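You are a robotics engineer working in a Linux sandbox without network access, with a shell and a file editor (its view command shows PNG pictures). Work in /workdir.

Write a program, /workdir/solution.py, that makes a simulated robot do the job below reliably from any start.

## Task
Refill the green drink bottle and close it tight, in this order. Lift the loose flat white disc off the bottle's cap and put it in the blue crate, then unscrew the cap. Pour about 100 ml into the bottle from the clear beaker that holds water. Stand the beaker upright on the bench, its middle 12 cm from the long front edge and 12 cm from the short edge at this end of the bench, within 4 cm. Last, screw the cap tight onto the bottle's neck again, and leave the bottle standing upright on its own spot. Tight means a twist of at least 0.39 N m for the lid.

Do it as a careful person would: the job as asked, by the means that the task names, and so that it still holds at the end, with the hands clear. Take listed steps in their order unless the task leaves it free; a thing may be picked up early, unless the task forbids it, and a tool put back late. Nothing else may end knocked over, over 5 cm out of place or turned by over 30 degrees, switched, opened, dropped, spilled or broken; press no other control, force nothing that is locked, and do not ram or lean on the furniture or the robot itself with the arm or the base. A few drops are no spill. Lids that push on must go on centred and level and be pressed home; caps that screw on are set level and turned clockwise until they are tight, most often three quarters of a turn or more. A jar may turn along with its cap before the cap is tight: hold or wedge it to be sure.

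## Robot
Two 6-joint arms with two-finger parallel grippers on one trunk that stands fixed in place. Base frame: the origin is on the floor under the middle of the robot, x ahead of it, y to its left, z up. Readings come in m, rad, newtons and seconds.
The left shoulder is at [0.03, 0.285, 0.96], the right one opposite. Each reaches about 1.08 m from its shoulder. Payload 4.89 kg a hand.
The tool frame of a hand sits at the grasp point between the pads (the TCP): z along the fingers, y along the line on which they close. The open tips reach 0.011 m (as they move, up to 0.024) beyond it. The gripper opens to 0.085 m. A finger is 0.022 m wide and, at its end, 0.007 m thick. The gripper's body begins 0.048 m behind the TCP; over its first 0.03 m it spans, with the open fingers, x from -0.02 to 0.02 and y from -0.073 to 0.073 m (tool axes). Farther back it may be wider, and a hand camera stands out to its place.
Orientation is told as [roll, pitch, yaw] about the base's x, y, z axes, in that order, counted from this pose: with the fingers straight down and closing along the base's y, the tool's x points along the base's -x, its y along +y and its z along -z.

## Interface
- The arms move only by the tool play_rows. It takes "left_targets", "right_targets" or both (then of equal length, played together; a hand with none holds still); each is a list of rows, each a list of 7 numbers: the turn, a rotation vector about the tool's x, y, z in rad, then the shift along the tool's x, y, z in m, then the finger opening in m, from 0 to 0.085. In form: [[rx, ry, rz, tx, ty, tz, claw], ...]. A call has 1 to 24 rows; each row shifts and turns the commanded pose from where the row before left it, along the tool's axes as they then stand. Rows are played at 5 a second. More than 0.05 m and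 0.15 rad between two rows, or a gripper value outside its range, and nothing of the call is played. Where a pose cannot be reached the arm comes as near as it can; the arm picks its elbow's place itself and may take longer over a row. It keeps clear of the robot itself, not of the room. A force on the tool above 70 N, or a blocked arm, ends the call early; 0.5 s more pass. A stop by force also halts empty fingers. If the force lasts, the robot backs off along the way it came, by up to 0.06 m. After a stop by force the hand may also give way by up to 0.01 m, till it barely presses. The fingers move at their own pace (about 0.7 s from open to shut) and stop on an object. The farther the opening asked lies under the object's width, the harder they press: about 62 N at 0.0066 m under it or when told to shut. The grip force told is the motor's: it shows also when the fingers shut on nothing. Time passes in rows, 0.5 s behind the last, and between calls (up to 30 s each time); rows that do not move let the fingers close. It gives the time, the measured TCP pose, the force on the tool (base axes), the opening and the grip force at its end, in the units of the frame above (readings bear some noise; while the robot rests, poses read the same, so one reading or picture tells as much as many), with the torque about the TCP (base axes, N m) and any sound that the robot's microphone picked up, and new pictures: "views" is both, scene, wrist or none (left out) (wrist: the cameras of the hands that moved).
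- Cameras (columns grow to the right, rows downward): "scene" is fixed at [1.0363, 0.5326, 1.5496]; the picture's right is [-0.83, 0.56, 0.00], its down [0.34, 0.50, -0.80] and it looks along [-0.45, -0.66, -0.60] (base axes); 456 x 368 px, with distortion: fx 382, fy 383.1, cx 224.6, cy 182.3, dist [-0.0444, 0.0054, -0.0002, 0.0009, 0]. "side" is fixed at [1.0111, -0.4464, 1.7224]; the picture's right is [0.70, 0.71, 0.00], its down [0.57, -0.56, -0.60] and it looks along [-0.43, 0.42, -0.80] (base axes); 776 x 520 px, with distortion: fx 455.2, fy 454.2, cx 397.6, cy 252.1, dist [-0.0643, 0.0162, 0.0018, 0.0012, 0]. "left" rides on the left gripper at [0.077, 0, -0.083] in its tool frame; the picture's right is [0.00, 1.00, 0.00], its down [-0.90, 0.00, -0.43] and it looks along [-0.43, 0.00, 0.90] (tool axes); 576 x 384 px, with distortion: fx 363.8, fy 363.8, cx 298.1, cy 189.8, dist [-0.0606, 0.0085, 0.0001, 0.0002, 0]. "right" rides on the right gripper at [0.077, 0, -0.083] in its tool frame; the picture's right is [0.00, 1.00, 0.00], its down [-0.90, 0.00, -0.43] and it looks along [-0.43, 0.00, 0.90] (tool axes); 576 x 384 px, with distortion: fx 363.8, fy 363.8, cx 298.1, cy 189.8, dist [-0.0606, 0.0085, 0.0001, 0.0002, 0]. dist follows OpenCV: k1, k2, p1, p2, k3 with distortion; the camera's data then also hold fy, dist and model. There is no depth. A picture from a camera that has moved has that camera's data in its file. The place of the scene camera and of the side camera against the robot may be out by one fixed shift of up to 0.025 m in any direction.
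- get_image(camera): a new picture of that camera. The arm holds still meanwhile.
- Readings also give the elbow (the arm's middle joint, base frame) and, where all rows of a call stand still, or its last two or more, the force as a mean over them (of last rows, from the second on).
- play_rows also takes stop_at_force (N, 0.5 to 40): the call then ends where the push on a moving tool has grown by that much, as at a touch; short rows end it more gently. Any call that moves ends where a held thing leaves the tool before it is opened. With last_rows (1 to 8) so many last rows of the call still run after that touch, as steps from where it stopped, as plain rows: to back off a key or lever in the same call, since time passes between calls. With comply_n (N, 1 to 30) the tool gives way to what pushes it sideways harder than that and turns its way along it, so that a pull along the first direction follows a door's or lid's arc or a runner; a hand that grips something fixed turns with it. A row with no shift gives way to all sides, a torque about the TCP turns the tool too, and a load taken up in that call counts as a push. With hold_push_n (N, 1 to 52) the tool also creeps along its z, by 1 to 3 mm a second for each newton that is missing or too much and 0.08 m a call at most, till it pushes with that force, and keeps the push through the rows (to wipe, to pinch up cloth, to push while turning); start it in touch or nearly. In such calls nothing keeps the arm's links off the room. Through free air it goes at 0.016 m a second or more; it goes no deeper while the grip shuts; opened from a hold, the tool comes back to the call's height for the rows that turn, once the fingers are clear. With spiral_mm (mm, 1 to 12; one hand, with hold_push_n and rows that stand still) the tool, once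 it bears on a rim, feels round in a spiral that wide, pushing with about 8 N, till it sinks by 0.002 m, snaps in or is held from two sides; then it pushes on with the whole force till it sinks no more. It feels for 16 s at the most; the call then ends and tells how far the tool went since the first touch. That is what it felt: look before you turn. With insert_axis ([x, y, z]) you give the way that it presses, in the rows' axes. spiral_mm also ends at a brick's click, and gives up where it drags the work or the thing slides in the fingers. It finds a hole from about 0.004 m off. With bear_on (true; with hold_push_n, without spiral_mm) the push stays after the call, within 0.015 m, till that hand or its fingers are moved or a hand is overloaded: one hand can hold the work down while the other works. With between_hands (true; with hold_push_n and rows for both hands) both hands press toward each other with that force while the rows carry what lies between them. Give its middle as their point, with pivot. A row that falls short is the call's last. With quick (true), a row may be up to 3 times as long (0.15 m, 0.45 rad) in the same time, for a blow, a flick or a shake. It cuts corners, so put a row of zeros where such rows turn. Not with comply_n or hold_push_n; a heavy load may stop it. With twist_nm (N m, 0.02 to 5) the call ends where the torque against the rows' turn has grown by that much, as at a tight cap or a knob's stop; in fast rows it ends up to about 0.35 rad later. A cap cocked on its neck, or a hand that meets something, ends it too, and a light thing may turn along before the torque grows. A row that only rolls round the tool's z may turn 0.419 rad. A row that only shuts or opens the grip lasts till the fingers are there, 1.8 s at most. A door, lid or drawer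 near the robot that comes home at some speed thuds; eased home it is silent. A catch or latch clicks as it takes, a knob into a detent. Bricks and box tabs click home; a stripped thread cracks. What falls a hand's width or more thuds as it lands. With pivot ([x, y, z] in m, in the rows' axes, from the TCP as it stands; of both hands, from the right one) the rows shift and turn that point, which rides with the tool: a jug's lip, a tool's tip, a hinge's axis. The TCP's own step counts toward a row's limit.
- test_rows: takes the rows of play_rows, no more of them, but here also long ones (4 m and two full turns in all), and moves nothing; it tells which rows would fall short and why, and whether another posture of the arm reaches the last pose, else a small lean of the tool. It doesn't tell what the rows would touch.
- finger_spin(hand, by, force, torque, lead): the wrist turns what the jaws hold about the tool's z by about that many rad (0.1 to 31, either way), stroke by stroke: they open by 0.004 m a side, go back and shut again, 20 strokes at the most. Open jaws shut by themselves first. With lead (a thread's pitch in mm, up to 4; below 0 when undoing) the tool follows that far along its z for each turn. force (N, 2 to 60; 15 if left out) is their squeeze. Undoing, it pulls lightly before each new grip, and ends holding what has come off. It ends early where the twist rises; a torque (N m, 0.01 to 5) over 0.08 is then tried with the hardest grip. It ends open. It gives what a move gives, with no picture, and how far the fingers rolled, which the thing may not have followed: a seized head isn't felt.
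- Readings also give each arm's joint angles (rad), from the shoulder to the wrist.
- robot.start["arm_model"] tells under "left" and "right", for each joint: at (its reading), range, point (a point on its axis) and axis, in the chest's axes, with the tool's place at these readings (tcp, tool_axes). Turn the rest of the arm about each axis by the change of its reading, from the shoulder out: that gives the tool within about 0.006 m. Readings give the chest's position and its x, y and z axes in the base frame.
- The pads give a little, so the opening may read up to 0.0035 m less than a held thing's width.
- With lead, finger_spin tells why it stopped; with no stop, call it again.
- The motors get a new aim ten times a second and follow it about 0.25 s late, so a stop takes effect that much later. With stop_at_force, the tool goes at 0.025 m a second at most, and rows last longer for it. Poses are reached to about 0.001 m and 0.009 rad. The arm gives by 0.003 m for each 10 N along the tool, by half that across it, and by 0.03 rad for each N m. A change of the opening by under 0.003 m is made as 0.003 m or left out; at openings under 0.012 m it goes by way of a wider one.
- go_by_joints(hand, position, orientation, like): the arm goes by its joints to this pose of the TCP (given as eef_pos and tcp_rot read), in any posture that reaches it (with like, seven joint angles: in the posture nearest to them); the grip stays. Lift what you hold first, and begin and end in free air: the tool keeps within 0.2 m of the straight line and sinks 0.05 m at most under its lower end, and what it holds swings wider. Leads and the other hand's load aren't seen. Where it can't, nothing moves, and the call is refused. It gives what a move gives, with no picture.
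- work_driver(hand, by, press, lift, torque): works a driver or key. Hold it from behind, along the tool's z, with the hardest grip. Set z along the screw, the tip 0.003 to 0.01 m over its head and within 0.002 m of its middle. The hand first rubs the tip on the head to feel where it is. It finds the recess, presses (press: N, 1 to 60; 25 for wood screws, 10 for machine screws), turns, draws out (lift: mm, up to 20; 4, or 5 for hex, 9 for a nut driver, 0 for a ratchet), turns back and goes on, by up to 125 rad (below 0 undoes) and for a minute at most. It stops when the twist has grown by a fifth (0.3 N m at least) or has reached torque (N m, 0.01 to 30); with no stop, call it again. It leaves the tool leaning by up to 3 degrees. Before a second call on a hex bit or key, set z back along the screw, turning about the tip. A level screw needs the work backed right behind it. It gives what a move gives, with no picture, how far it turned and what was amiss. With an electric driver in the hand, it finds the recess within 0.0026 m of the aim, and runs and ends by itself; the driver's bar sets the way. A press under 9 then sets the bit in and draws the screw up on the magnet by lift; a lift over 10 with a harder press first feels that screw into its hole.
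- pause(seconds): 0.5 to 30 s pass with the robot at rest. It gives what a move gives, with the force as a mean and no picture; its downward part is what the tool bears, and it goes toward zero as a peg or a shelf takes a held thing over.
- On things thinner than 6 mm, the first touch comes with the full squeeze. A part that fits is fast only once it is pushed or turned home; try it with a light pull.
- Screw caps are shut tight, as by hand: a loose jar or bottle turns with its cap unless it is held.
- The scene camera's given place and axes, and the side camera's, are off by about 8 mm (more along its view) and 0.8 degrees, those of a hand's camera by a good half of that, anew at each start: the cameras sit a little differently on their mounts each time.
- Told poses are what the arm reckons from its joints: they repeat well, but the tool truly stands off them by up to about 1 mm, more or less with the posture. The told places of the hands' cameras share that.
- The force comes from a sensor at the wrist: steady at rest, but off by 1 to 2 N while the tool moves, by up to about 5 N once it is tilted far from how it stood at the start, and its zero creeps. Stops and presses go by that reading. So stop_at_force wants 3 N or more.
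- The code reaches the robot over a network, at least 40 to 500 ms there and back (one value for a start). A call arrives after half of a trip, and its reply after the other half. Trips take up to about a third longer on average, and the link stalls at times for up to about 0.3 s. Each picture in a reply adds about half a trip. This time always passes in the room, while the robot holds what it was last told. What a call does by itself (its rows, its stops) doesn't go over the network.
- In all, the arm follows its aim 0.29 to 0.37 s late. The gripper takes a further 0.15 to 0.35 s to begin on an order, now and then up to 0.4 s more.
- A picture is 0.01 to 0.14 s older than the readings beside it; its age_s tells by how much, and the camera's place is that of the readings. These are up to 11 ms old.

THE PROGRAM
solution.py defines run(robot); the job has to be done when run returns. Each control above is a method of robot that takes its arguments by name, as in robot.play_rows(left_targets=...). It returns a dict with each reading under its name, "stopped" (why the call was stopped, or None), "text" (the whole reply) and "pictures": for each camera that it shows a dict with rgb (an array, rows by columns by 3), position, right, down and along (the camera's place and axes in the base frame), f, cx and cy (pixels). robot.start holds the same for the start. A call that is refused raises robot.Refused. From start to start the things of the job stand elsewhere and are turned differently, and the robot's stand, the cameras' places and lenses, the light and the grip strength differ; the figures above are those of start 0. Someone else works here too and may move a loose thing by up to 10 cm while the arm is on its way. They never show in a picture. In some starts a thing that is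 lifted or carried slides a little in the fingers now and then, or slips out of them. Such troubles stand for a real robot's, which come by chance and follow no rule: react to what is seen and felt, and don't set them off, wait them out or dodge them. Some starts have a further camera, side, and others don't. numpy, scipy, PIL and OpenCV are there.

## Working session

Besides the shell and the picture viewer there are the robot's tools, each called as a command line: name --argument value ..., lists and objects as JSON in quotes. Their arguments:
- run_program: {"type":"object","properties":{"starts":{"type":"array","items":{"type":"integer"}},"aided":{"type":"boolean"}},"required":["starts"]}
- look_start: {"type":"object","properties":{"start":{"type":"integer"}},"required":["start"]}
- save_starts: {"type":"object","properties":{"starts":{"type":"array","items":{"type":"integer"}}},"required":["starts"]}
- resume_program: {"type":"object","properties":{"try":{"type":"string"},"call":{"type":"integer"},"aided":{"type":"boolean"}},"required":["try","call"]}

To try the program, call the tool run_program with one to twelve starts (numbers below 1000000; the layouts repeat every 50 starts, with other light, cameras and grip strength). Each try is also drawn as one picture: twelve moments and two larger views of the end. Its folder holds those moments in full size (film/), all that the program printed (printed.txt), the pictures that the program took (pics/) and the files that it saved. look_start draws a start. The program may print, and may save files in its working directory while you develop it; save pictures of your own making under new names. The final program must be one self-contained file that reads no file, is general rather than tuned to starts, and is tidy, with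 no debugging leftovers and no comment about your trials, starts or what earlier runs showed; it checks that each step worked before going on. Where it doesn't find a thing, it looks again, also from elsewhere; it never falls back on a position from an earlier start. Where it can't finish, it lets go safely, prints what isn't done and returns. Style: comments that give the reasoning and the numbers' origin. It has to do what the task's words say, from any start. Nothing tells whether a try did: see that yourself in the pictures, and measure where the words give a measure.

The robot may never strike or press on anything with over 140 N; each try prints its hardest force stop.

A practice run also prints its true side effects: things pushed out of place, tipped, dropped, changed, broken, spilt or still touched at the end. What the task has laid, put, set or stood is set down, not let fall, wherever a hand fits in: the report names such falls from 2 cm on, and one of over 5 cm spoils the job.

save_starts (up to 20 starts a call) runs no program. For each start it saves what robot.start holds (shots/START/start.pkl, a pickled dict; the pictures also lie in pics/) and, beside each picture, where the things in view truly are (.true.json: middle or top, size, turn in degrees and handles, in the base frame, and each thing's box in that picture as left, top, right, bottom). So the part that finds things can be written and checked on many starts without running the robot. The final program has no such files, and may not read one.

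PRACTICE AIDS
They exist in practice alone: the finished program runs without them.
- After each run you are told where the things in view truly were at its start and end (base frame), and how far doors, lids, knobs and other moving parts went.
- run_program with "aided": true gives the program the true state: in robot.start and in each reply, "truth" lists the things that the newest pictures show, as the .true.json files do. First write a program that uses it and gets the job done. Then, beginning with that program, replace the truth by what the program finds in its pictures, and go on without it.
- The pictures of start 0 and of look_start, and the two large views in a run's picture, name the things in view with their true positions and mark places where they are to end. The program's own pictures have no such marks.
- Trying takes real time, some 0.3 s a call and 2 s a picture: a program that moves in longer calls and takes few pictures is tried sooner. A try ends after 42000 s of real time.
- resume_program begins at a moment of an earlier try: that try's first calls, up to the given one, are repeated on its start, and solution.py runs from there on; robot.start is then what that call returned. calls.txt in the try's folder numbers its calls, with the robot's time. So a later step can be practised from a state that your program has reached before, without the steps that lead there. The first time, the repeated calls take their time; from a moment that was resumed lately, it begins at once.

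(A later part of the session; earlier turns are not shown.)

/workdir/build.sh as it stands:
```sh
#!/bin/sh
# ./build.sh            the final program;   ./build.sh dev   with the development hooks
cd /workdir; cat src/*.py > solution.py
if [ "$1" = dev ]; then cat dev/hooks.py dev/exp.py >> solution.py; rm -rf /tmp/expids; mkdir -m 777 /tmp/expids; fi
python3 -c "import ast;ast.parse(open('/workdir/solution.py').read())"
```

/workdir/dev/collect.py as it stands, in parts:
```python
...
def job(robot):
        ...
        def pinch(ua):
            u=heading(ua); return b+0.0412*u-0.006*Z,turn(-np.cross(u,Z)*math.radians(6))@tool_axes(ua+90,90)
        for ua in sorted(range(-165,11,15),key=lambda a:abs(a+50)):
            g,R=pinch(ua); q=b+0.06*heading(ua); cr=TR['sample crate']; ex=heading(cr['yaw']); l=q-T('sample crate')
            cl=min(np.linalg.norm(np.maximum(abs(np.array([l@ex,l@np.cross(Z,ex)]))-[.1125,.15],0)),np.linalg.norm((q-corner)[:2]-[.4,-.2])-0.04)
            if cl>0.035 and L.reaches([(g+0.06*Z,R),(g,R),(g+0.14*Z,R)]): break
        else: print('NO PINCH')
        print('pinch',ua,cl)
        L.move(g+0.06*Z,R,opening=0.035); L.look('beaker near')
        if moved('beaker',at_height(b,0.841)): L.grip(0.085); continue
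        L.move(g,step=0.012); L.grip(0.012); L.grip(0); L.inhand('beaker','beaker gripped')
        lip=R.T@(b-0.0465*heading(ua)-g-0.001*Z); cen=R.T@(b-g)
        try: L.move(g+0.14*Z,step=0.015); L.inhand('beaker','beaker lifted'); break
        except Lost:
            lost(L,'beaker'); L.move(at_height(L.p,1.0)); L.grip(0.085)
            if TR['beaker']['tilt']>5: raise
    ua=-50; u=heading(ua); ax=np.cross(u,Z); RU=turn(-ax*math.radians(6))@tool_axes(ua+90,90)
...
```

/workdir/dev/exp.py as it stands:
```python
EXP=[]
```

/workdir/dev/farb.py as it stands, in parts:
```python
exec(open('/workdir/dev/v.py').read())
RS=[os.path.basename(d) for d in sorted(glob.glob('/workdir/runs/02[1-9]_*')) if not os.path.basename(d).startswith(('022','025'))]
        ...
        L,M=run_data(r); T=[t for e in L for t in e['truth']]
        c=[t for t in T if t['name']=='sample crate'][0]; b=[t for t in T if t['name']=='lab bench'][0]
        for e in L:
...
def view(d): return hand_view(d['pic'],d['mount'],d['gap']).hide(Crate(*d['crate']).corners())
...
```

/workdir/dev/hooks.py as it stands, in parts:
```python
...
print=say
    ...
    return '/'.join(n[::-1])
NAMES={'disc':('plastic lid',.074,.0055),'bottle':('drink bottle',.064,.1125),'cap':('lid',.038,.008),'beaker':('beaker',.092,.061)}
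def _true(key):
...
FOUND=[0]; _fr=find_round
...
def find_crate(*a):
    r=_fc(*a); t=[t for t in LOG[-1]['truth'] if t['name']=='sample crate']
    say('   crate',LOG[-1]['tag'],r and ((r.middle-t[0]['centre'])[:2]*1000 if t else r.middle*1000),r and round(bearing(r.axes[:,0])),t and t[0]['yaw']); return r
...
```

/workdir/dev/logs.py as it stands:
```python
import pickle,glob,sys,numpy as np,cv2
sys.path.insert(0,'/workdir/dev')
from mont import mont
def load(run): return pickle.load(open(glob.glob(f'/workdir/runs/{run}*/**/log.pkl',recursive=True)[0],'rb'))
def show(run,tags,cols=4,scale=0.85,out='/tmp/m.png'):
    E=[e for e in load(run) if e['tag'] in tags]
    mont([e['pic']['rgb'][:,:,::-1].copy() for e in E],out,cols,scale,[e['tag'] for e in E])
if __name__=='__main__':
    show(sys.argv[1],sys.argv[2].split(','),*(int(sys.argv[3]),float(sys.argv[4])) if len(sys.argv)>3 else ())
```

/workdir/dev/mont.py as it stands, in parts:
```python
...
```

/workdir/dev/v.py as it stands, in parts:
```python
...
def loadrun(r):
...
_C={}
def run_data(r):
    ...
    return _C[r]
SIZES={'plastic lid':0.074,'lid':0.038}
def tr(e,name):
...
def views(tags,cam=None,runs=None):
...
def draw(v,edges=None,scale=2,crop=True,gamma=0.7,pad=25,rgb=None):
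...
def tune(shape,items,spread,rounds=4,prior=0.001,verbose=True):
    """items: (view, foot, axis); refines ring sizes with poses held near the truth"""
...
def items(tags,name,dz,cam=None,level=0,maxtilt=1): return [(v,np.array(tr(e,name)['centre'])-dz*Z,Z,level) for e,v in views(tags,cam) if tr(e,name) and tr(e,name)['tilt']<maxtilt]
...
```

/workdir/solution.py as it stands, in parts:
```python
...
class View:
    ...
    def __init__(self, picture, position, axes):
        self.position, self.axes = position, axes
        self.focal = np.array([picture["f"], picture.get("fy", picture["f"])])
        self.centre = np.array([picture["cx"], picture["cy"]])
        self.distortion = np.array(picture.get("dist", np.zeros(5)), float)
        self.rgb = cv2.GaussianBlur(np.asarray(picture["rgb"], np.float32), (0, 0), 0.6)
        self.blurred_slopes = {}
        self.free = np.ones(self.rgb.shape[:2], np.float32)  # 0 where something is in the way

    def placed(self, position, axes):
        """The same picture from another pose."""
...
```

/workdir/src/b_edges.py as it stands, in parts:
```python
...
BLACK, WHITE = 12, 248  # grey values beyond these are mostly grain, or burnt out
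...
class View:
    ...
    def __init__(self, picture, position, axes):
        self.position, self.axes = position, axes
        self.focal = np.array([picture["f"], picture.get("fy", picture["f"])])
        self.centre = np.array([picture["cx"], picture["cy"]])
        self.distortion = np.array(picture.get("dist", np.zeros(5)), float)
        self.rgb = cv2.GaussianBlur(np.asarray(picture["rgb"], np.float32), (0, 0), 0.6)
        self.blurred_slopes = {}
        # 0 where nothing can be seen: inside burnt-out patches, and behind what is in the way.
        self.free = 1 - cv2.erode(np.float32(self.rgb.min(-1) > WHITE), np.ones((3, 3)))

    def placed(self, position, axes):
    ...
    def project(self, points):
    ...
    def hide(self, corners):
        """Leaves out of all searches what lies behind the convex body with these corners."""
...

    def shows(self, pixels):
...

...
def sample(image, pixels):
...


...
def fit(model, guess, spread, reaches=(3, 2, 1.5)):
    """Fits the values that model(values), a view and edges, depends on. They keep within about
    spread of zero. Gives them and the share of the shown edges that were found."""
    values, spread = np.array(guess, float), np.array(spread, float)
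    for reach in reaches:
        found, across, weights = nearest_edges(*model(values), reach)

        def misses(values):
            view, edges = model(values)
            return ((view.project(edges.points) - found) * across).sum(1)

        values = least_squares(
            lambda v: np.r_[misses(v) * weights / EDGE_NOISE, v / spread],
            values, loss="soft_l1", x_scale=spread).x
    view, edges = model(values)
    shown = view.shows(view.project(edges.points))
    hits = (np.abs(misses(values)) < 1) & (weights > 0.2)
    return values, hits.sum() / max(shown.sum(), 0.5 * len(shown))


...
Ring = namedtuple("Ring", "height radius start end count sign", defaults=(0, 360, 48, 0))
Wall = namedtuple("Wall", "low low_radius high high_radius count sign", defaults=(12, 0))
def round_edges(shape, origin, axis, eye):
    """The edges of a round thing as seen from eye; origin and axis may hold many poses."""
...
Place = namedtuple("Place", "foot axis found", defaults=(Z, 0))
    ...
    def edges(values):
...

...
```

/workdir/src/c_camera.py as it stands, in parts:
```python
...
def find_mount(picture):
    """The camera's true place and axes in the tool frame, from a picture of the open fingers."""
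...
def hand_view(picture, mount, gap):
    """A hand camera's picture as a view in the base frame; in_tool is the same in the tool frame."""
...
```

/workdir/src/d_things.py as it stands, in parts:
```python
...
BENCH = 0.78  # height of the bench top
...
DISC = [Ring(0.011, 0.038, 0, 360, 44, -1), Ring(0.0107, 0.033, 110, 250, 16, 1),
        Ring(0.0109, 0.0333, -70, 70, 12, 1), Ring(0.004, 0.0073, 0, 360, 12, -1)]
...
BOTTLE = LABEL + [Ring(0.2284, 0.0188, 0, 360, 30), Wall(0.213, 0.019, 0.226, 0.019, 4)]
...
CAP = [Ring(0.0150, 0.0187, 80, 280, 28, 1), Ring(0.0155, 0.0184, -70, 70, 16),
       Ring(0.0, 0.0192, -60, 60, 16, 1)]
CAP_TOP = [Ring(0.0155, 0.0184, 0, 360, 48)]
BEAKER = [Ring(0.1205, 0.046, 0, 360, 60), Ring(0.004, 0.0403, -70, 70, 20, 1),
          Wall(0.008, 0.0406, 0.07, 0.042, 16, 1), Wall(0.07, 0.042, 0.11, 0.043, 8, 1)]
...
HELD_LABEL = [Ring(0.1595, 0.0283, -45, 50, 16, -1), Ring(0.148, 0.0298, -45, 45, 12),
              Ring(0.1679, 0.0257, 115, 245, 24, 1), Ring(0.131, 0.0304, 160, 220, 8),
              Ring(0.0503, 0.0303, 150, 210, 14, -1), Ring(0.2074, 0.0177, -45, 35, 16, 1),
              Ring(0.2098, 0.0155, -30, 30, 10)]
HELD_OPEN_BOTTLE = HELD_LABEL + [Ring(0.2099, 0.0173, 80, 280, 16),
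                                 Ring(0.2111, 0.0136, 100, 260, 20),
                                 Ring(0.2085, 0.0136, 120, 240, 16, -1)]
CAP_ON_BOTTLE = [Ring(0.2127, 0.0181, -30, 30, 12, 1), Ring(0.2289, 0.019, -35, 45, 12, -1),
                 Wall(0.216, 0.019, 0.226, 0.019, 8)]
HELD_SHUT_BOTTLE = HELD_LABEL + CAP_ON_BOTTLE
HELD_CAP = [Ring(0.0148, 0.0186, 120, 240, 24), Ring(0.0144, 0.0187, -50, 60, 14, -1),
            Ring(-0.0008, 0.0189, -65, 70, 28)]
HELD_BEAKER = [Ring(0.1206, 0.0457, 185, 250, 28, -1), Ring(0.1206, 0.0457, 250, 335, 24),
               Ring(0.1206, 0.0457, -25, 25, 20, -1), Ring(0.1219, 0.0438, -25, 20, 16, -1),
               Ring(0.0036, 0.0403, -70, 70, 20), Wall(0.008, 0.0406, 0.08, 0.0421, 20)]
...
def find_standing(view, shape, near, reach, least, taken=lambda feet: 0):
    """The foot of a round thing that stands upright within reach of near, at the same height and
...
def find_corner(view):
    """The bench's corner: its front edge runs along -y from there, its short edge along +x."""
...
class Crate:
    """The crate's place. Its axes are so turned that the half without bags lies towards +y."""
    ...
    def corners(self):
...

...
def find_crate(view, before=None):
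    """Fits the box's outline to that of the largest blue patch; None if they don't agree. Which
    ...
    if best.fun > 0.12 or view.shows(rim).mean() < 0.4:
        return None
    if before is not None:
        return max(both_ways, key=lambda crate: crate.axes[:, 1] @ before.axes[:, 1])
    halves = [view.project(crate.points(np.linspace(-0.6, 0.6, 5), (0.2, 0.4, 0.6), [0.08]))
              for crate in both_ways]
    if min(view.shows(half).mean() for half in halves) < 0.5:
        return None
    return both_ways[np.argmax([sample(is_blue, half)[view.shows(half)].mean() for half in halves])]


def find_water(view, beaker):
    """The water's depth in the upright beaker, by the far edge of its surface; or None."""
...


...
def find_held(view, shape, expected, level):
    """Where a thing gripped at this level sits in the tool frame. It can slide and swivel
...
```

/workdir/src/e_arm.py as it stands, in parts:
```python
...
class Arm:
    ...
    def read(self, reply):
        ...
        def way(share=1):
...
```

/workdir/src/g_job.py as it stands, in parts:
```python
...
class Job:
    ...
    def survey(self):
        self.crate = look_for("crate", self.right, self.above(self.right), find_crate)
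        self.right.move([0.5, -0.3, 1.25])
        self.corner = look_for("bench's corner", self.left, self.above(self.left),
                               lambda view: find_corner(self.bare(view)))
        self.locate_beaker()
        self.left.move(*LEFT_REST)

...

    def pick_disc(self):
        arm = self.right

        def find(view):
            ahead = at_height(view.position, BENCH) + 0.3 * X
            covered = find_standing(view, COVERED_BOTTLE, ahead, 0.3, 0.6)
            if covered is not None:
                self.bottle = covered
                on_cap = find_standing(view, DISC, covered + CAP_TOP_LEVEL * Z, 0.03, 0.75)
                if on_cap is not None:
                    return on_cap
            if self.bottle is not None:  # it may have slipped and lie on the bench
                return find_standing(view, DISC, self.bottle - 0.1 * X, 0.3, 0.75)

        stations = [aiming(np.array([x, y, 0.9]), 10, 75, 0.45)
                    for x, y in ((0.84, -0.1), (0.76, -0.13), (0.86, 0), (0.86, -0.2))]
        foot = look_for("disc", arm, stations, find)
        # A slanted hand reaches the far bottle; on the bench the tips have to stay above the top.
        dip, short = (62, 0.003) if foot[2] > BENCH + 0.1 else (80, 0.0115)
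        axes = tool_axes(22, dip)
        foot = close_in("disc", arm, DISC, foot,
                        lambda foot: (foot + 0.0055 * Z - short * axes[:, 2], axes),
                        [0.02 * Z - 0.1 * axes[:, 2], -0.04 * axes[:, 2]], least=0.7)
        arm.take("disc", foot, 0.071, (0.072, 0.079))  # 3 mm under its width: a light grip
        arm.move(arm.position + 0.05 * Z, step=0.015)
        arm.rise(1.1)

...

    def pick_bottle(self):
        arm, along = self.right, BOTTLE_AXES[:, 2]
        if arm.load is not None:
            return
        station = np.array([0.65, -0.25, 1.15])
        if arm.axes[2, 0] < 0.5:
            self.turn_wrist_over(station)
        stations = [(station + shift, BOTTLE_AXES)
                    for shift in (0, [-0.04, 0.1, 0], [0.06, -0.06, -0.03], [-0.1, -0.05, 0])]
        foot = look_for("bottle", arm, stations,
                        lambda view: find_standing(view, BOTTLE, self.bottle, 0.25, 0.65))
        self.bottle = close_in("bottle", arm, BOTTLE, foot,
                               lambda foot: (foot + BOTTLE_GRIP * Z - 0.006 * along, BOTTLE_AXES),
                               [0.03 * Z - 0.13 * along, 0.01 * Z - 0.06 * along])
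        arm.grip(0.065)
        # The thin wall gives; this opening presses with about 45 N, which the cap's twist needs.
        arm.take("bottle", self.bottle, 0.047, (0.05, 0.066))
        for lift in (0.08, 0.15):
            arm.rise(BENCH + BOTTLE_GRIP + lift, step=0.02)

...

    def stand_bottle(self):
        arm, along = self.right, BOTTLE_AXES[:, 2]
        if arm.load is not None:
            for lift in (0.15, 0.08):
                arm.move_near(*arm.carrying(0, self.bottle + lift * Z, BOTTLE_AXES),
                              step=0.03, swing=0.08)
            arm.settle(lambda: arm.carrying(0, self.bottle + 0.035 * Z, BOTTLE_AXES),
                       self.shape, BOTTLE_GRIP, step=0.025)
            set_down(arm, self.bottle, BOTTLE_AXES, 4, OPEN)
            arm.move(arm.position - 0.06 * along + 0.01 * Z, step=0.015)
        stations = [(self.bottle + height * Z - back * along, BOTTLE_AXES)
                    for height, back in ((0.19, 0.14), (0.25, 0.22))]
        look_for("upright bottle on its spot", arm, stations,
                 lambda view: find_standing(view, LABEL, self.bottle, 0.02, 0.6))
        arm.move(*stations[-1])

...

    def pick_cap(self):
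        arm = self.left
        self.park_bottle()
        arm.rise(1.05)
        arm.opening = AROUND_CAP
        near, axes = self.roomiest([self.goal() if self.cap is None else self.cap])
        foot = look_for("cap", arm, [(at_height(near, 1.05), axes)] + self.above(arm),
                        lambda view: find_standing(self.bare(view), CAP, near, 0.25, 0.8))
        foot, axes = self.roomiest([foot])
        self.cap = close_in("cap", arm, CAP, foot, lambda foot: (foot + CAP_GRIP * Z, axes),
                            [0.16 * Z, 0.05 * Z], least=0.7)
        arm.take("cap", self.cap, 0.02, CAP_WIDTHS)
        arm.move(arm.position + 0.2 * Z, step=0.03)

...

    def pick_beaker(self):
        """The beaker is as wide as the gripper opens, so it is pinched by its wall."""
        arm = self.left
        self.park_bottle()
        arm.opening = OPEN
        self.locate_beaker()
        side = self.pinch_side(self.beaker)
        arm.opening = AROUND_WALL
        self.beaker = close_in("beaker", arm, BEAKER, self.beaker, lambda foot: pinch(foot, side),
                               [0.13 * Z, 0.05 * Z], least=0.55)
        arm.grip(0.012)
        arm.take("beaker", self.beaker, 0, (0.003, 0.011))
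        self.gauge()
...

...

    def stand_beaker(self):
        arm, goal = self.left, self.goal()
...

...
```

```bash
cd /workdir && cat > dev/stress.py <<'EOF'
exec(open('/workdir/dev/v.py').read())
import collections
RS=['029_start'+s for s in sys.argv[2].split(',')]
MODES={'plain':(None,0,0),'bright':(225,2,0),'dark':(68,2.5,0),'blur':(None,1.5,0.9)}
rng=np.random.default_rng(0)
_fr=find_round; FOUND=[0]
def find_round(*a,**k):
    p=_fr(*a,**k); FOUND[0]=p.found; return p
for mode in sys.argv[1].split(','):
  target,noise,blur=MODES[mode]; OUT=collections.defaultdict(list)
  for r in RS:
    L=loadrun(r); gain={}; M={}
    def deg(e):
        im=np.asarray(e['pic']['rgb'],np.float32)
        if e['cam'] not in gain: gain[e['cam']]=target/np.percentile(im.mean(-1),70) if target else 1
        if blur: im=cv2.GaussianBlur(im,(0,0),blur)
        return dict(e['pic'],rgb=np.clip(im*gain[e['cam']]+noise*rng.standard_normal(im.shape),0,255).astype(np.uint8))
    c=[t for e in L for t in e['truth'] if t['name']=='sample crate'][0]; crate=Crate(*c['centre'][:2],math.radians(c['yaw']))
    b=[t for e in L for t in e['truth'] if t['name']=='lab bench'][0]; corner=np.array([b['centre'][0]-0.966/2+0.014,b['centre'][1]+3.77/2-0.003,BENCH])
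    def put(k,found,err): OUT[k].append((found,err,r[9:]))
    for e in L:
        if e['cam'] not in('left','right'): continue
        pic=deg(e); tag=e['tag']
        if tag=='start':
            M[e['cam']]=find_mount(pic); m0=run_data(r)[1][e['cam']]
            put('mount',M[e['cam']] is not None,99 if M[e['cam']] is None else 1000*np.linalg.norm(M[e['cam']][0]-m0[0])); M[e['cam']]=M[e['cam']] or m0; continue
        v=hand_view(pic,M[e['cam']],e['gap'])
        def st(k,shape,name,dz,reach):
            t=tr(e,name)
            if not t: return
            f=np.array(t['centre'])-dz*Z; p=find_standing(v,shape,f+[.003,-.002,0],reach,0); put(k,FOUND[0],1000*np.linalg.norm(p-f))
        last=tag.split('/')[-1]
        if tag=='survey' and e['cam']=='right':
            c2=find_crate(v); put('crate',c2 is not None,99 if c2 is None else 1000*np.linalg.norm(c2.middle-crate.middle)+99*(c2.axes[:,1]@crate.axes[:,1]<0))
        elif tag=='survey':
            k=find_corner(v.hide(crate.corners())); put('corner',k is not None,0 if k is None else 1000*np.linalg.norm(k-corner))
        elif last=='pick_disc': st('disc',DISC,'plastic lid',.0055,.03)
        elif last=='pick_bottle': st('bottle',BOTTLE,'drink bottle',.1125,.05)
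        elif last=='locate_beaker': v.hide(crate.corners()); st('beaker far',BEAKER,'beaker',.061,.1)
        elif last=='pick_cap': st('cap',CAP,'lid',.008,.1)
        elif e.get('load') in('beaker','cap','bottle'):
            shape,level,name,dz={'beaker':(HELD_BEAKER,.11,'beaker',.061),'cap':(HELD_CAP,.008,'lid',.008),'bottle':(HELD_SHUT_BOTTLE if tag[:3] in('uns','tig','sta') else HELD_OPEN_BOTTLE,.142,'drink bottle',.1125)}[e['load']]
            if tag=='pour/pour_once' and e['cam']=='right': continue
            h=Place(*e['held']); pl=find_held(v,shape,h,level); top={'beaker':.122,'cap':0,'bottle':.225}[e['load']]
            p0=find_held(hand_view(e['pic'],run_data(r)[1][e['cam']],e['gap']),shape,h,level)
            put('held '+e['load']+(' stand' if tag=='stand_bottle' else ''),pl.found,1000*np.linalg.norm(pl.foot+top*pl.axis-p0.foot-top*p0.axis))
            if last=='gauge':
                w=[find_water(u,Place(e['p']+e['R']@q.foot,e['R']@q.axis)) for u,q in((hand_view(e['pic'],run_data(r)[1][e['cam']],e['gap']),p0),(v,pl))]
                put('water ml',FOUND[0],99 if None in w else abs(w[0]-w[1])*4900)
        elif last in('pick_beaker','stand_beaker'): st('beaker near',BEAKER,'beaker',.061,.02)
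        elif tag=='unscrew' and e['cam']=='left': st('cap top',CAP_TOP,'lid',.008,.008)
    _C.clear()
  print('==',mode)
  for k,v in OUT.items():
    f=min(v); e=max(v,key=lambda x:x[1]); print(f'{k:18s} n={len(v):3d} found min {f[0]:.2f}({f[2]}) med {np.median([x[0] for x in v]):.2f}  err med {np.median([x[1] for x in v]):.1f} max {e[1]:.1f}({e[2]})')
  sys.stdout.flush()
EOF
(timeout 575 python3 dev/stress.py bright 24,25,26,28,29,30,34,36,39 > /tmp/s1.txt 2>&1 &) ; timeout 570 python3 dev/stress.py dark 24,25,26,28,29,30,34,36,39 > /tmp/s2.txt 2>&1; sleep 3; cat /tmp/s1.txt /tmp/s2.txt
```

```text
== dark
mount              n= 18 found min 1.00(36) med 1.00  err med 0.0 max 0.1(34)
crate              n=  9 found min 1.00(26) med 1.00  err med 100.8 max 101.6(34)
corner             n= 12 found min 0.00(24) med 1.00  err med 1.2 max 2.3(36)
beaker far         n= 17 found min 0.75(36) med 0.80  err med 1.4 max 1.8(30)
disc               n= 28 found min 0.12(34) med 0.98  err med 1.4 max 10.5(34)
bottle             n= 24 found min 0.89(39) med 0.94  err med 1.4 max 4.0(26)
held bottle        n= 57 found min 0.67(24) med 0.82  err med 0.0 max 0.6(39)
cap top            n=  8 found min 0.85(24) med 0.93  err med 1.0 max 1.3(25)
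held cap           n= 27 found min 0.86(26) med 0.95  err med 0.0 max 0.2(26)
beaker near        n= 24 found min 0.53(30) med 0.81  err med 1.3 max 4.7(30)
held beaker        n= 52 found min 0.70(28) med 0.84  err med 0.0 max 0.7(28)
water ml           n= 16 found min 0.75(25) med 0.80  err med 0.1 max 0.2(28)
cap                n= 24 found min 0.92(25) med 0.98  err med 0.9 max 1.9(39)
held bottle stand  n= 14 found min 0.51(39) med 0.65  err med 0.0 max 1.9(36)
```

```bash
cd /workdir && sleep 20; cat /tmp/s1.txt; pgrep -f stress.py; sed -i 's/+99\*(c2.axes\[:,1\]@crate.axes\[:,1\]<0)/+99*(c2.axes[:,1]@crate.axes[:,1]>0)/' dev/stress.py; timeout 540 python3 dev/stress.py blur 24,25,26,28,29,30,34,36,39
```

```text
== bright
mount              n= 18 found min 1.00(24) med 1.00  err med 0.1 max 0.3(26)
crate              n=  9 found min 0.00(28) med 1.00  err med 99.7 max 113.2(26)
corner             n= 12 found min 0.00(24) med 0.00  err med 0.0 max 2.3(36)
beaker far         n= 17 found min 0.69(28) med 0.78  err med 1.5 max 3.7(24)
disc               n= 28 found min 0.12(34) med 0.92  err med 1.8 max 10.7(34)
bottle             n= 24 found min 0.86(29) med 0.93  err med 1.1 max 3.8(26)
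held bottle        n= 57 found min 0.66(24) med 0.83  err med 0.1 max 0.5(29)
cap top            n=  8 found min 0.77(26) med 0.93  err med 1.0 max 1.5(39)
held cap           n= 27 found min 0.89(29) med 0.95  err med 0.1 max 0.5(25)
beaker near        n= 24 found min 0.54(30) med 0.81  err med 1.4 max 4.5(30)
held beaker        n= 52 found min 0.66(25) med 0.83  err med 0.2 max 2.6(29)
water ml           n= 16 found min 0.45(30) med 0.84  err med 0.7 max 99.0(30)
cap                n= 24 found min 0.42(24) med 0.98  err med 1.0 max 3.6(30)
held bottle stand  n= 14 found min 0.48(36) med 0.61  err med 0.2 max 3.4(36)
== blur
mount              n= 18 found min 1.00(36) med 1.00  err med 0.0 max 0.2(28)
crate              n=  9 found min 1.00(26) med 1.00  err med 1.8 max 3.0(34)
corner             n= 12 found min 0.00(24) med 1.00  err med 1.3 max 2.4(36)
beaker far         n= 17 found min 0.68(36) med 0.77  err med 1.3 max 2.6(24)
disc               n= 28 found min 0.12(34) med 0.93  err med 1.4 max 11.6(34)
bottle             n= 24 found min 0.86(24) med 0.90  err med 1.4 max 3.9(26)
held bottle        n= 57 found min 0.62(24) med 0.81  err med 0.1 max 0.2(39)
cap top            n=  8 found min 0.85(26) med 0.92  err med 0.9 max 1.2(25)
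held cap           n= 27 found min 0.85(24) med 0.94  err med 0.2 max 0.4(30)
beaker near        n= 24 found min 0.47(30) med 0.78  err med 1.3 max 4.7(30)
held beaker        n= 52 found min 0.70(30) med 0.81  err med 0.1 max 0.9(26)
water ml           n= 16 found min 0.72(25) med 0.79  err med 0.3 max 0.7(30)
cap                n= 24 found min 0.88(24) med 0.95  err med 0.9 max 1.9(39)
held bottle stand  n= 14 found min 0.48(36) med 0.62  err med 0.1 max 10.3(36)
```

```bash
cd /workdir && python3 - <<'EOF'
def sub(f,a,b,n=1):
    s=open(f).read(); assert s.count(a)>=1,(f,a); open(f,'w').write(s.replace(a,b,n))
sub('src/b_edges.py','''        # 0 where nothing can be seen: inside burnt-out patches, and behind what is in the way.
        self.free = 1 - cv2.erode(np.float32(self.rgb.min(-1) > WHITE), np.ones((3, 3)))
''','''        self.free = np.ones(self.rgb.shape[:2], np.float32)  # 0 where something is in the way
        self.burnt_out = cv2.erode(np.float32(self.rgb.min(-1) > WHITE), np.ones((3, 3)))
''')
sub('src/b_edges.py','''    shown = view.shows(view.project(edges.points))
    hits =''','''    pixels = view.project(edges.points)
    shown = view.shows(pixels) & (sample(view.burnt_out, pixels) < 0.5)
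    hits =''')
sub('src/b_edges.py','''(np.abs(misses(values)) < 1) & (weights > 0.2)''','''shown & (np.abs(misses(values)) < 1) & (weights > 0.2)''')
sub('src/d_things.py','''    return both_ways[np.argmax([sample(is_blue, half)[view.shows(half)].mean() for half in halves])]''',
'''    blueness = [sample(blue / red, half)[view.shows(half)].mean() for half in halves]
    return both_ways[np.argmax(blueness)]''')
EOF
cat > /tmp/a.py <<'EOF'
exec(open('/workdir/dev/v.py').read())
RS=[os.path.basename(d) for d in sorted(glob.glob('/workdir/runs/02[89]_*'))]
ims=[]
for e,v in views('pour/pick_beaker,stand_beaker','left',['029_start30']):
    if e['load']: continue
    f=np.array(tr(e,'beaker')['centre'])-.061*Z; p=find_standing(v,BEAKER,f,0.02,0); print(e['tag'],(p-f)*1000)
    ims.append(draw(v,round_edges(BEAKER,p,Z,v.position),scale=1,crop=False))
cv2.imwrite('/tmp/a.png',np.hstack(ims))
IT=[]
for e,v in views('tighten,unscrew/present_bottle','right',RS):
    if e.get('load')=='bottle':
        pl=find_held(v,HELD_SHUT_BOTTLE,Place(*e['held']),0.142); IT.append((v.in_tool,pl.foot,pl.axis,0.142))
S=HELD_SHUT_BOTTLE+[Wall(0.172,0.0275,0.183,0.0245,6),Wall(0.186,0.023,0.198,0.0178,6),Ring(0.2085,0.0185,45,100,8),Ring(0.2085,0.0185,260,315,8),Ring(0.2127,0.019,30,75,8),Ring(0.2127,0.019,-75,-30,8),Ring(0.157,0.029,120,240,16)]
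ims=tune(S,IT[::2],[3e-4]*3+[0.004]*2)
cv2.imwrite('/tmp/b.png',np.hstack([cv2.resize(i,(420,600)) for i in ims[:3]]))
EOF
timeout 500 python3 /tmp/a.py
```

```text
pour/pick_beaker [ 1.01  0.37 -1.14]
pour/pick_beaker [ 3.94  2.77 -1.1 ]
stand_beaker [ 0.97 -0.21 -0.75]
   Ring [158.8  28.1] (-45, 50, 16, -1) shown 0.94 hit 0.84 (min 0.27) w 0.96 7789997777788877
   Ring [146.9  29.4] (-45, 45, 12, 0) shown 0.66 hit 0.86 (min 0.00) w 0.97 585654444557
   Ring [168.2  25.4] (115, 245, 24, 1) shown 1.00 hit 0.82 (min 0.50) w 0.89 778877977878777898999989
   Ring [131.4  30. ] (160, 220, 8, 0) shown 1.00 hit 0.79 (min 0.50) w 0.59 45888999
   Ring [51.5 29.8] (150, 210, 14, -1) shown 1.00 hit 0.93 (min 0.21) w 0.96 88999999999998
   Ring [207.   17.3] (-45, 35, 16, 1) shown 1.00 hit 0.80 (min 0.44) w 0.97 5678999888778897
   Ring [209.6  15.3] (-30, 30, 10, 0) shown 1.00 hit 0.95 (min 0.80) w 1.00 6999999999
   Ring [212.6  17.9] (-30, 30, 12, 1) shown 1.00 hit 0.90 (min 0.58) w 0.90 579999999986
   Ring [228.9  18.9] (-35, 45, 12, -1) shown 0.71 hit 0.65 (min 0.00) w 0.93 023456655534
   Wall [216.   19.  226.   18.9] (8, 0) shown 0.89 hit 0.79 (min 0.22) w 0.94 7778766445777889
   Wall [172.   27.4 183.   24.5] (6, 0) shown 0.70 hit 0.17 (min 0.00) w 0.27 002211001000
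   Wall [186.   22.9 198.   17.5] (6, 0) shown 1.00 hit 0.21 (min 0.00) w 0.29 124323003010
   Ring [208.8  18.3] (45, 100, 8, 0) shown 1.00 hit 0.42 (min 0.12) w 0.62 61353344
   Ring [209.3  18.1] (260, 315, 8, 0) shown 1.00 hit 0.39 (min 0.12) w 0.58 44632017
   Ring [213.   18.6] (30, 75, 8, 0) shown 1.00 hit 0.77 (min 0.38) w 0.95 89965786
   Ring [213.3  18.8] (-75, -30, 8, 0) shown 1.00 hit 0.70 (min 0.12) w 0.96 28978567
   Ring [158.5  27.1] (120, 240, 16, 0) shown 1.00 hit 0.73 (min 0.50) w 0.81 4445878789899766
  pose sd [0.14 0.15 0.16 1.24 1.54] max [0.62 0.64 0.65 3.35 5.63]
```

View /tmp/a.png

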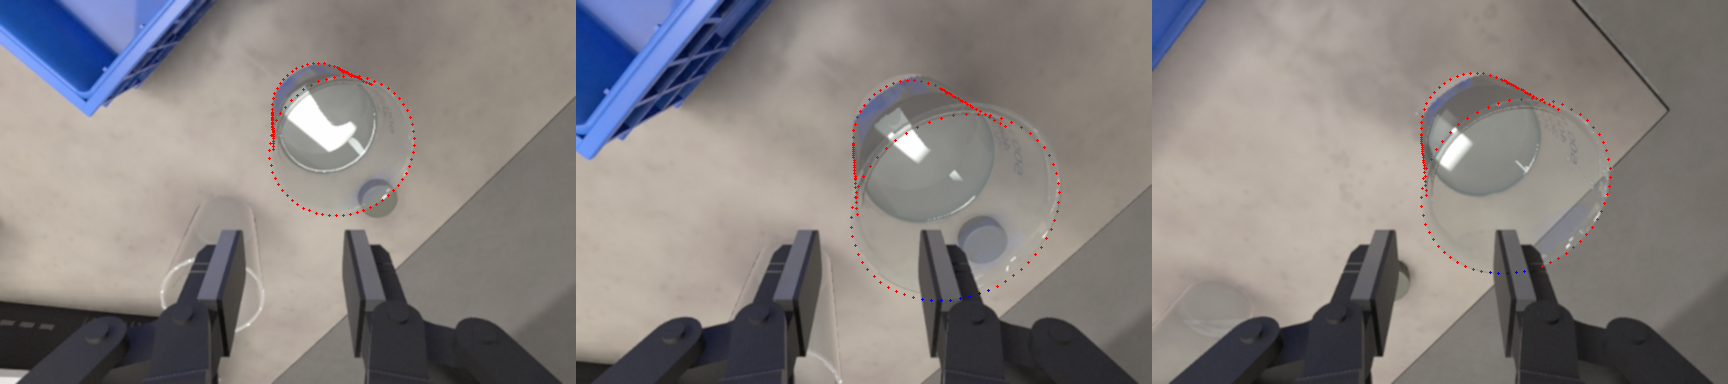

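View /tmp/b.png

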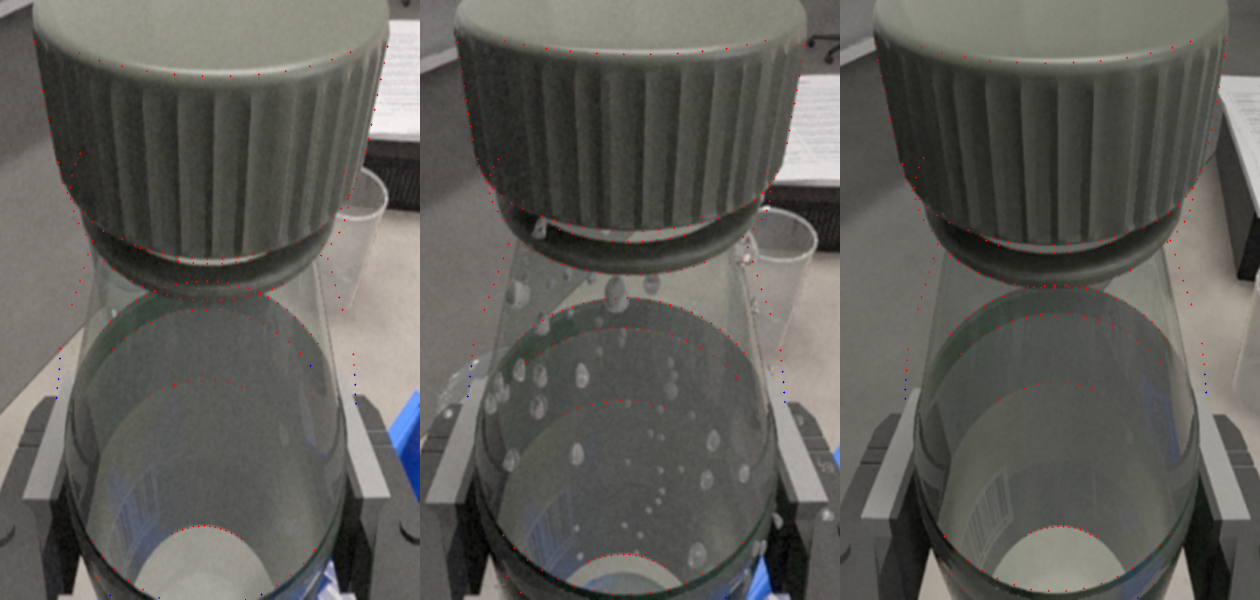

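```bash
cd /workdir && python3 - <<'EOF'
def sub(f,a,b,n=1):
    s=open(f).read(); assert s.count(a)>=1,(f,a); open(f,'w').write(s.replace(a,b,n))
sub('src/d_things.py','''              Ring(0.2098, 0.0155, -30, 30, 10)]''','''              Ring(0.2098, 0.0155, -30, 30, 10), Ring(0.1585, 0.0273, 135, 235, 12)]''')
sub('src/d_things.py','''                 Wall(0.216, 0.019, 0.226, 0.019, 8)]''','''                 Ring(0.2131, 0.0187, 30, 75, 8), Ring(0.2131, 0.0187, -70, -25, 8),
                 Wall(0.216, 0.019, 0.226, 0.019, 8)]''')
EOF
cat > /tmp/a.py <<'EOF'
exec(open('/workdir/dev/v.py').read())
RS=[os.path.basename(d) for d in sorted(glob.glob('/workdir/runs/02[89]_*'))]
rng=np.random.default_rng(0)
DATA=[]
for r in RS:
    L,M=run_data(r); prev=None
    for e in L:
        if e['cam']=='right' and e.get('load')=='bottle' and e['tag'] in('stand_bottle','tighten','seat_cap/present_bottle','pour/pour_once/present_bottle'):
            for blur in (0,0.9):
                pic=e['pic'] if not blur else dict(e['pic'],rgb=cv2.GaussianBlur(np.float32(e['pic']['rgb']),(0,0),blur)+1.5*rng.standard_normal(e['pic']['rgb'].shape))
                if blur and e['tag']!='stand_bottle': continue
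                DATA.append((r,e,pic,M['right']))
    _C.clear()
def bench(label,cap):
    O={}
    for r,e,pic,m in DATA:
        v=hand_view(pic,m,e['gap']); shape=label+(HELD_OPEN_BOTTLE[len(HELD_LABEL):] if 'present' in e['tag'] else cap)
        pl=find_held(v,shape,Place(*e['held']),0.142); R=v.axes@m[1].T; p=v.position-R@m[0]
        t=tr(e,'drink bottle'); c=tr(e,'lid')
        err=np.linalg.norm(p+R@(pl.foot+.1125*pl.axis)-t['centre'])*1000
        e2=np.linalg.norm(p+R@(pl.foot+.22*pl.axis)-c['centre'])*1000 if c and 'present' not in e['tag'] else 0
        O.setdefault(e['tag'][:9],[]).append((pl.found,err,e2))
    for k,a in O.items(): a=np.array(a); print('  ',k,len(a),'found',np.percentile(a[:,0],[0,10,50]),'mid',np.percentile(a[:,1],[50,90,100]),'top',np.percentile(a[:,2],[50,90,100]))
    sys.stdout.flush()
print('new'); bench(HELD_LABEL,CAP_ON_BOTTLE)
print('unsigned'); bench([p._replace(sign=0) if k==2 else p for k,p in enumerate(HELD_LABEL)],CAP_ON_BOTTLE)
print('old'); bench(HELD_LABEL[:-1],CAP_ON_BOTTLE[:2]+CAP_ON_BOTTLE[4:])
EOF
timeout 575 python3 /tmp/a.py
```

```text
new
   pour/pour 16 found [0.68 0.75 0.86] mid [1.09 1.5  2.48] top [0. 0. 0.]
   seat_cap/ 19 found [0.65 0.73 0.76] mid [1.19 1.72 2.48] top [0. 0. 0.]
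   tighten 26 found [0.71 0.72 0.8 ] mid [1.06 1.63 2.76] top [1.22 2.28 3.07]
   stand_bot 40 found [0.42 0.49 0.66] mid [1.48 3.94 4.94] top [1.46 4.61 7.81]
unsigned
   pour/pour 16 found [0.71 0.75 0.86] mid [1.1  1.49 2.48] top [0. 0. 0.]
   seat_cap/ 19 found [0.68 0.75 0.78] mid [1.19 1.72 2.48] top [0. 0. 0.]
   tighten 26 found [0.71 0.73 0.81] mid [1.07 1.66 2.76] top [1.22 2.28 3.07]
   stand_bot 40 found [0.43 0.52 0.73] mid [1.48 2.83 4.95] top [1.49 4.74 5.03]
old
   pour/pour 16 found [0.68 0.73 0.86] mid [1.09 1.49 2.43] top [0. 0. 0.]
   seat_cap/ 19 found [0.66 0.71 0.76] mid [1.19 1.63 2.46] top [0. 0. 0.]
   tighten 26 found [0.69 0.73 0.82] mid [1.07 1.63 2.71] top [1.19 2.28 2.49]
   stand_bot 40 found [0.44 0.49 0.67] mid [1.49 2.9  4.5 ] top [1.35 3.76 6.78]
```

```bash
cd /workdir && sed -i 's/Ring(0.1679, 0.0257, 115, 245, 24, 1)/Ring(0.1679, 0.0257, 115, 245, 24)/' src/d_things.py && cat > /tmp/a.py <<'EOF'
exec(open('/workdir/dev/v.py').read())
RS=[os.path.basename(d) for d in sorted(glob.glob('/workdir/runs/02[89]_*'))]
O=[]
for e,v in views('stand_bottle','right',RS):
    if e.get('load')!='bottle': continue
    m=run_data(e['run'])[1]['right']; shape=HELD_SHUT_BOTTLE; h=Place(*e['held'])
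    pl=find_held(v,shape,h,0.142); R=v.axes@m[1].T; p=v.position-R@m[0]
    mid=(np.array(tr(e,'drink bottle')['centre'])-p)@R; top=(np.array(tr(e,'lid')['centre'])-p)@R
    print(e['run'],round(pl.found,2),'mid',(pl.foot+.1125*pl.axis-mid)*1000,'top',(pl.foot+.22*pl.axis-top)*1000,'grip',(pl.foot+.142*pl.axis)*1000,'ax',pl.axis,round(e['gap'],4))
    O.append((pl.found,draw(v.in_tool,round_edges(shape,pl.foot,pl.axis,v.in_tool.position),scale=2,crop=False)[:,300:880],e['run']))
O.sort(key=lambda o:o[0]); print([o[2] for o in O[:4]]); cv2.imwrite('/tmp/a.png',np.hstack([O[0][1],O[2][1]]))
EOF
timeout 575 python3 /tmp/a.py
```

```text
028_start22 0.81 mid [ 0.64 -0.45  1.64] top [ 0.09 -0.64  1.49] grip [-3.57 -0.15  4.28] ax [ 0.97  0.   -0.24] 0.0556
028_start22 0.77 mid [ 0.4  -0.3   0.84] top [-0.02 -0.69  1.27] grip [-3.59 -0.07  4.25] ax [ 0.97 -0.   -0.24] 0.0556
028_start27 0.74 mid [0.84 0.97 0.74] top [0.31 0.17 0.75] grip [-1.01  0.07  6.05] ax [ 0.95 -0.   -0.31] 0.0556
029_start24 0.72 mid [-0.68  0.94 -0.88] top [-0.    0.34 -0.38] grip [-0.33  0.39  9.23] ax [ 0.95 -0.01 -0.3 ] 0.054
029_start25 0.8 mid [0.48 0.93 0.12] top [0.03 0.34 0.38] grip [0.13 0.34 7.71] ax [ 0.95 -0.01 -0.3 ] 0.0562
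029_start26 0.76 mid [-0.81  1.39 -1.25] top [-0.38  1.5  -1.54] grip [-0.47  0.07  8.4 ] ax [ 0.96 -0.01 -0.29] 0.0559
029_start28 0.85 mid [-0.76  0.23 -0.69] top [-1.23  0.63 -0.52] grip [-1.1   0.05  8.16] ax [ 0.95 -0.   -0.3 ] 0.0573
029_start29 0.73 mid [-0.06 -0.44 -1.43] top [-0.62  0.22 -1.53] grip [-0.42 -0.2   9.11] ax [ 0.95 -0.   -0.3 ] 0.0564
029_start30 0.76 mid [ 0.24  0.57 -0.99] top [-0.34  0.35 -1.13] grip [-3.39 -0.1   2.63] ax [ 0.95  0.   -0.32] 0.0563
029_start32 0.85 mid [-0.2   0.32 -0.33] top [-0.61  0.28  0.06] grip [-0.43  0.02  8.03] ax [ 0.96 -0.01 -0.29] 0.0564
029_start36 0.7 mid [-2.3   0.95  0.86] top [-1.21  0.64  4.84] grip [-1.76  0.25 10.  ] ax [ 0.99 -0.   -0.15] 0.056
029_start36 0.79 mid [-2.22  0.47  1.69] top [-1.4   0.66  4.46] grip [-1.61  0.24 10.08] ax [ 0.99 -0.   -0.15] 0.056
029_start36 0.66 mid [-1.45  1.64  1.09] top [-1.55  1.4   3.55] grip [-1.14  0.54  9.86] ax [ 0.99 -0.   -0.16] 0.056
029_start36 0.49 mid [3.43 0.33 3.55] top [ 2.22  1.15 -3.97] grip [ 3.24 -0.03  9.32] ax [ 0.97  0.   -0.25] 0.056
029_start36 0.74 mid [-2.17  0.95  1.28] top [-1.14  1.17  4.57] grip [-1.63  0.29 10.06] ax [ 0.99 -0.   -0.15] 0.056
029_start36 0.71 mid [-1.99  0.75  1.11] top [-1.95  1.36  4.4 ] grip [-1.73  0.2   9.98] ax [ 0.99 -0.   -0.15] 0.056
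029_start37 0.81 mid [ 0.62  1.4  -0.66] top [-0.01  0.39 -0.98] grip [0.45 0.21 7.76] ax [ 0.96 -0.01 -0.29] 0.0569
029_start38 0.71 mid [-1.01 -0.63  0.52] top [-1.29 -1.23  1.34] grip [0.94 0.18 8.75] ax [ 0.96 -0.   -0.29] 0.0548
029_start39 0.58 mid [ 0.08  1.12 -0.62] top [-0.22  0.21  0.32] grip [-4.22  0.25 -4.02] ax [ 0.92 -0.   -0.4 ] 0.0562
029_start39 0.53 mid [-0.1   0.91 -0.16] top [-0.6   0.28 -0.06] grip [-4.05  0.15 -4.06] ax [ 0.92 -0.   -0.4 ] 0.0562
['029_start36', '029_start39', '029_start39', '029_start36']
```

View /tmp/a.png

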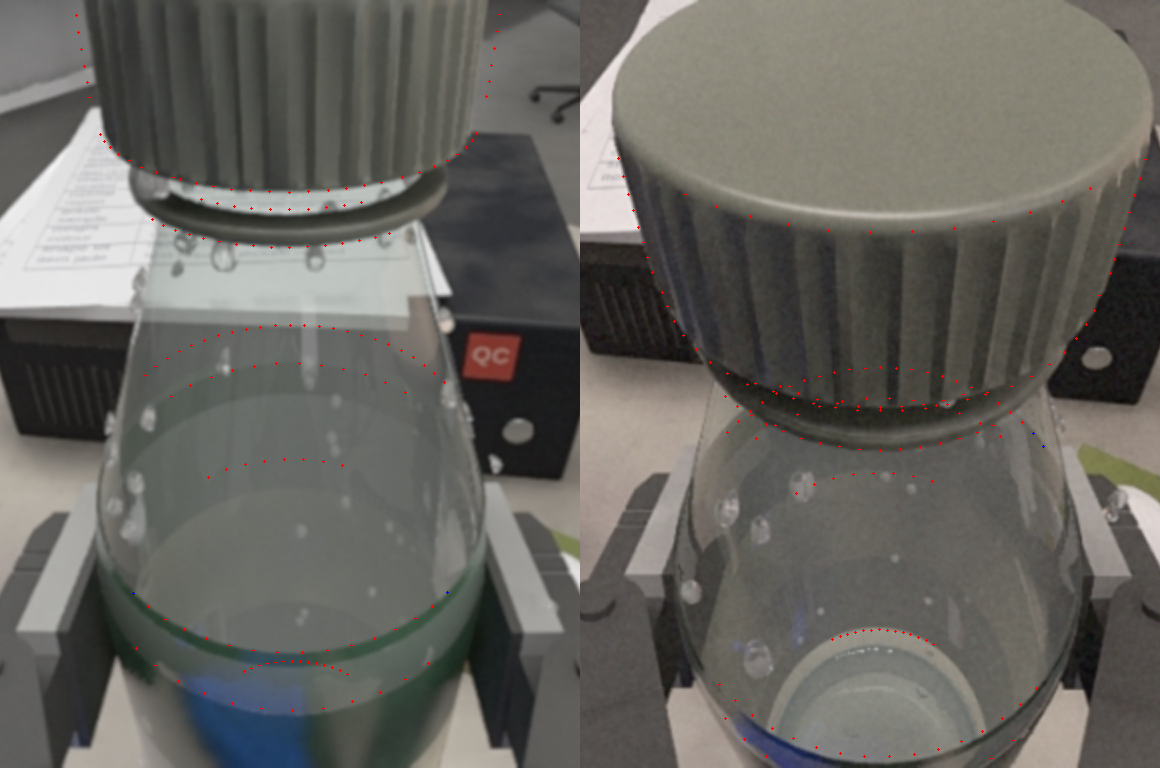

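```bash
cd /workdir && grep -nE "^1[3-5][0-9] " runs/029_start39/calls.txt | sed -n '14,30p' | cut -c1-120; cat > solution.py <<'EOF'
import numpy as np, cv2
def run(robot):
    for k in range(13):
        r=robot.play_rows(left_targets=[[0,0,0.125,0,0,0,0.02]]*2,hold_push_n=6,views='none')
        print(k,r['stopped'],round(np.degrees(r['left_tcp_rot'][2])),np.round(np.array(r['left_eef_pos'])*1000,1),r['left_ft_force'],r['left_moment'],r['right_ft_force'])
        if k==10:
            for c in ('scene','left','right','side'):
                try: robot.get_image(camera=c)
                except Exception as e: pass
EOF
```

```text
143:143 292.5 s play_rows
144:144 296.1 s play_rows
145:145 298.1 s play_rows
146:146 300.8 s play_rows
147:147 304.8 s play_rows
148:148 307.8 s play_rows
149:149 311.4 s play_rows
150:150 313.7 s play_rows
151:151 314.9 s play_rows
152:152 315.2 s get_image
153:153 317.6 s play_rows
154:154 318.0 s get_image
155:155 320.3 s play_rows
156:156 321.4 s play_rows
157:157 321.8 s get_image
158:158 323.4 s play_rows
159:159 324.6 s play_rows
```

```bash
cd /workdir && grep -E "^16[0-6] " runs/029_start39/calls.txt | cut -c1-120
```

```text
160 324.9 s get_image
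161 326.5 s play_rows
162 328.3 s play_rows
163 333.6 s play_rows
164 338.8 s play_rows
165 344.0 s play_rows
166 344.4 s test_rows
```

resume_program --try "029_start39" --call 163 --aided true

```text
start 39: the program ran to its end; ended at 354 s after 17 calls; force stops 0; side effects: drink was pushed out of place; drink is still touched; drink/cap is still touched; picture: runs/030_start39/film.png
truly, at the start (base frame, m): plastic lid middle [0.91, -0.114, 1.014], turned -90.0 degrees; sample crate middle [0.646, -0.125, 0.83], turned 152.0 degrees; drink bottle middle [0.91, -0.114, 0.892], turned -35.0 degrees; beaker middle [0.565, 0.218, 0.841], turned -72.0 degrees; lab bench middle [0.977, -1.615, 0.39], turned -90.0 degrees
truly, at the end (base frame, m): plastic lid middle [0.697, -0.087, 0.789], turned -144.0 degrees; sample crate middle [0.646, -0.125, 0.83], turned 152.0 degrees; drink bottle middle [0.581, 0.101, 1.032], turned -40.0 degrees; beaker middle [0.62, 0.146, 0.841], turned -65.0 degrees; lab bench middle [0.977, -1.615, 0.39], turned -90.0 degrees; lid middle [0.582, 0.102, 1.141], turned 120.0 degrees; sample bag middle [0.574, -0.172, 0.836], turned -118.0 degrees; sample bag middle [0.589, -0.193, 0.842], turned -118.0 degrees; sample bag middle [0.602, -0.193, 0.837], turned -118.0 degrees; sample bag middle [0.626, -0.199, 0.845], turned -118.0 degrees; drinking glass middle [0.889, 0.071, 0.838], turned -90.0 degrees; sample bag middle [0.632, -0.216, 0.841], turned -118.0 degrees; sample bag middle [0.655, -0.221, 0.848], turned -118.0 degrees; sample bag middle [0.67, -0.222, 0.845], turned -118.0 degrees
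0 None 86 [ 582.1  101.4 1154.7] [1.3, 0.8, 5.9] [-0.01, 0.1, 0.05] [-2.1, 0.9, -6.5]
1 None 72 [ 581.9  101.4 1154.9] [1.9, 0.4, 6.5] [0.01, 0.07, 0.04] [-2.3, 0.8, -7.4]
2 None 57 [ 581.9  101.3 1154.9] [3.0, 0.3, 6.0] [0.08, 0.1, 0.03] [-4.0, 0.1, -7.4]
3 None 43 [ 582.   101.2 1155.2] [3.0, 0.0, 4.1] [0.03, 0.06, 0.05] [-5.1, 1.3, -5.8]
4 None 29 [ 582.5  101.  1154.6] [2.6, 0.1, 5.5] [-0.01, 0.05, 0.04] [-4.3, 1.6, -6.8]
5 None 15 [ 582.   101.2 1154.7] [3.6, -1.2, 5.3] [0.05, 0.08, 0.04] [-5.0, 2.4, -6.1]
6 None 0 [ 582.   100.9 1154.4] [3.9, -2.2, 5.8] [0.05, 0.01, 0.05] [-4.8, 3.0, -6.8]
7 None -14 [ 582.3  101.  1154.3] [3.2, -2.6, 5.8] [-0.04, 0.0, 0.03] [-4.6, 3.9, -7.0]
8 None -28 [ 582.3  100.7 1154.2] [3.4, -3.5, 5.5] [0.04, 0.0, 0.08] [-4.2, 3.7, -6.5]
9 None -43 [ 582.4  100.6 1154.1] [4.1, -3.4, 5.3] [-0.13, 0.1, 0.17] [-5.0, 4.8, -6.6]
10 None -57 [ 582.4  100.4 1153.8] [2.7, -3.5, 5.7] [-0.16, 0.23, 0.18] [-3.3, 4.8, -8.1]
11 None -71 [ 582.8  100.4 1153.8] [3.0, -2.6, 6.4] [-0.26, 0.29, 0.14] [-3.9, 3.8, -8.5]
12 None -86 [ 582.8  100.8 1153.6] [2.8, -3.3, 5.0] [-0.09, 0.29, 0.02] [-3.6, 3.7, -6.6]
```

```bash
cd /workdir; ./build.sh; ls runs/030_start39/pics | grep png; python3 - <<'EOF'
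import cv2,glob,numpy as np
ims=[]
for c in ('scene','left','right'):
    f=sorted(glob.glob(f'/workdir/runs/030_start39/pics/*_{c}.png'))[-1]; im=cv2.imread(f)
    if c=='scene': im=cv2.resize(im[0:150,130:330],None,fx=2.56,fy=2.56,interpolation=cv2.INTER_CUBIC)
    ims.append((255*(im/255.)**0.6).astype(np.uint8))
cv2.imwrite('/tmp/a.png',np.hstack(ims))
EOF
```

```text
210_scene.png
211_left.png
212_right.png
213_side.png
```

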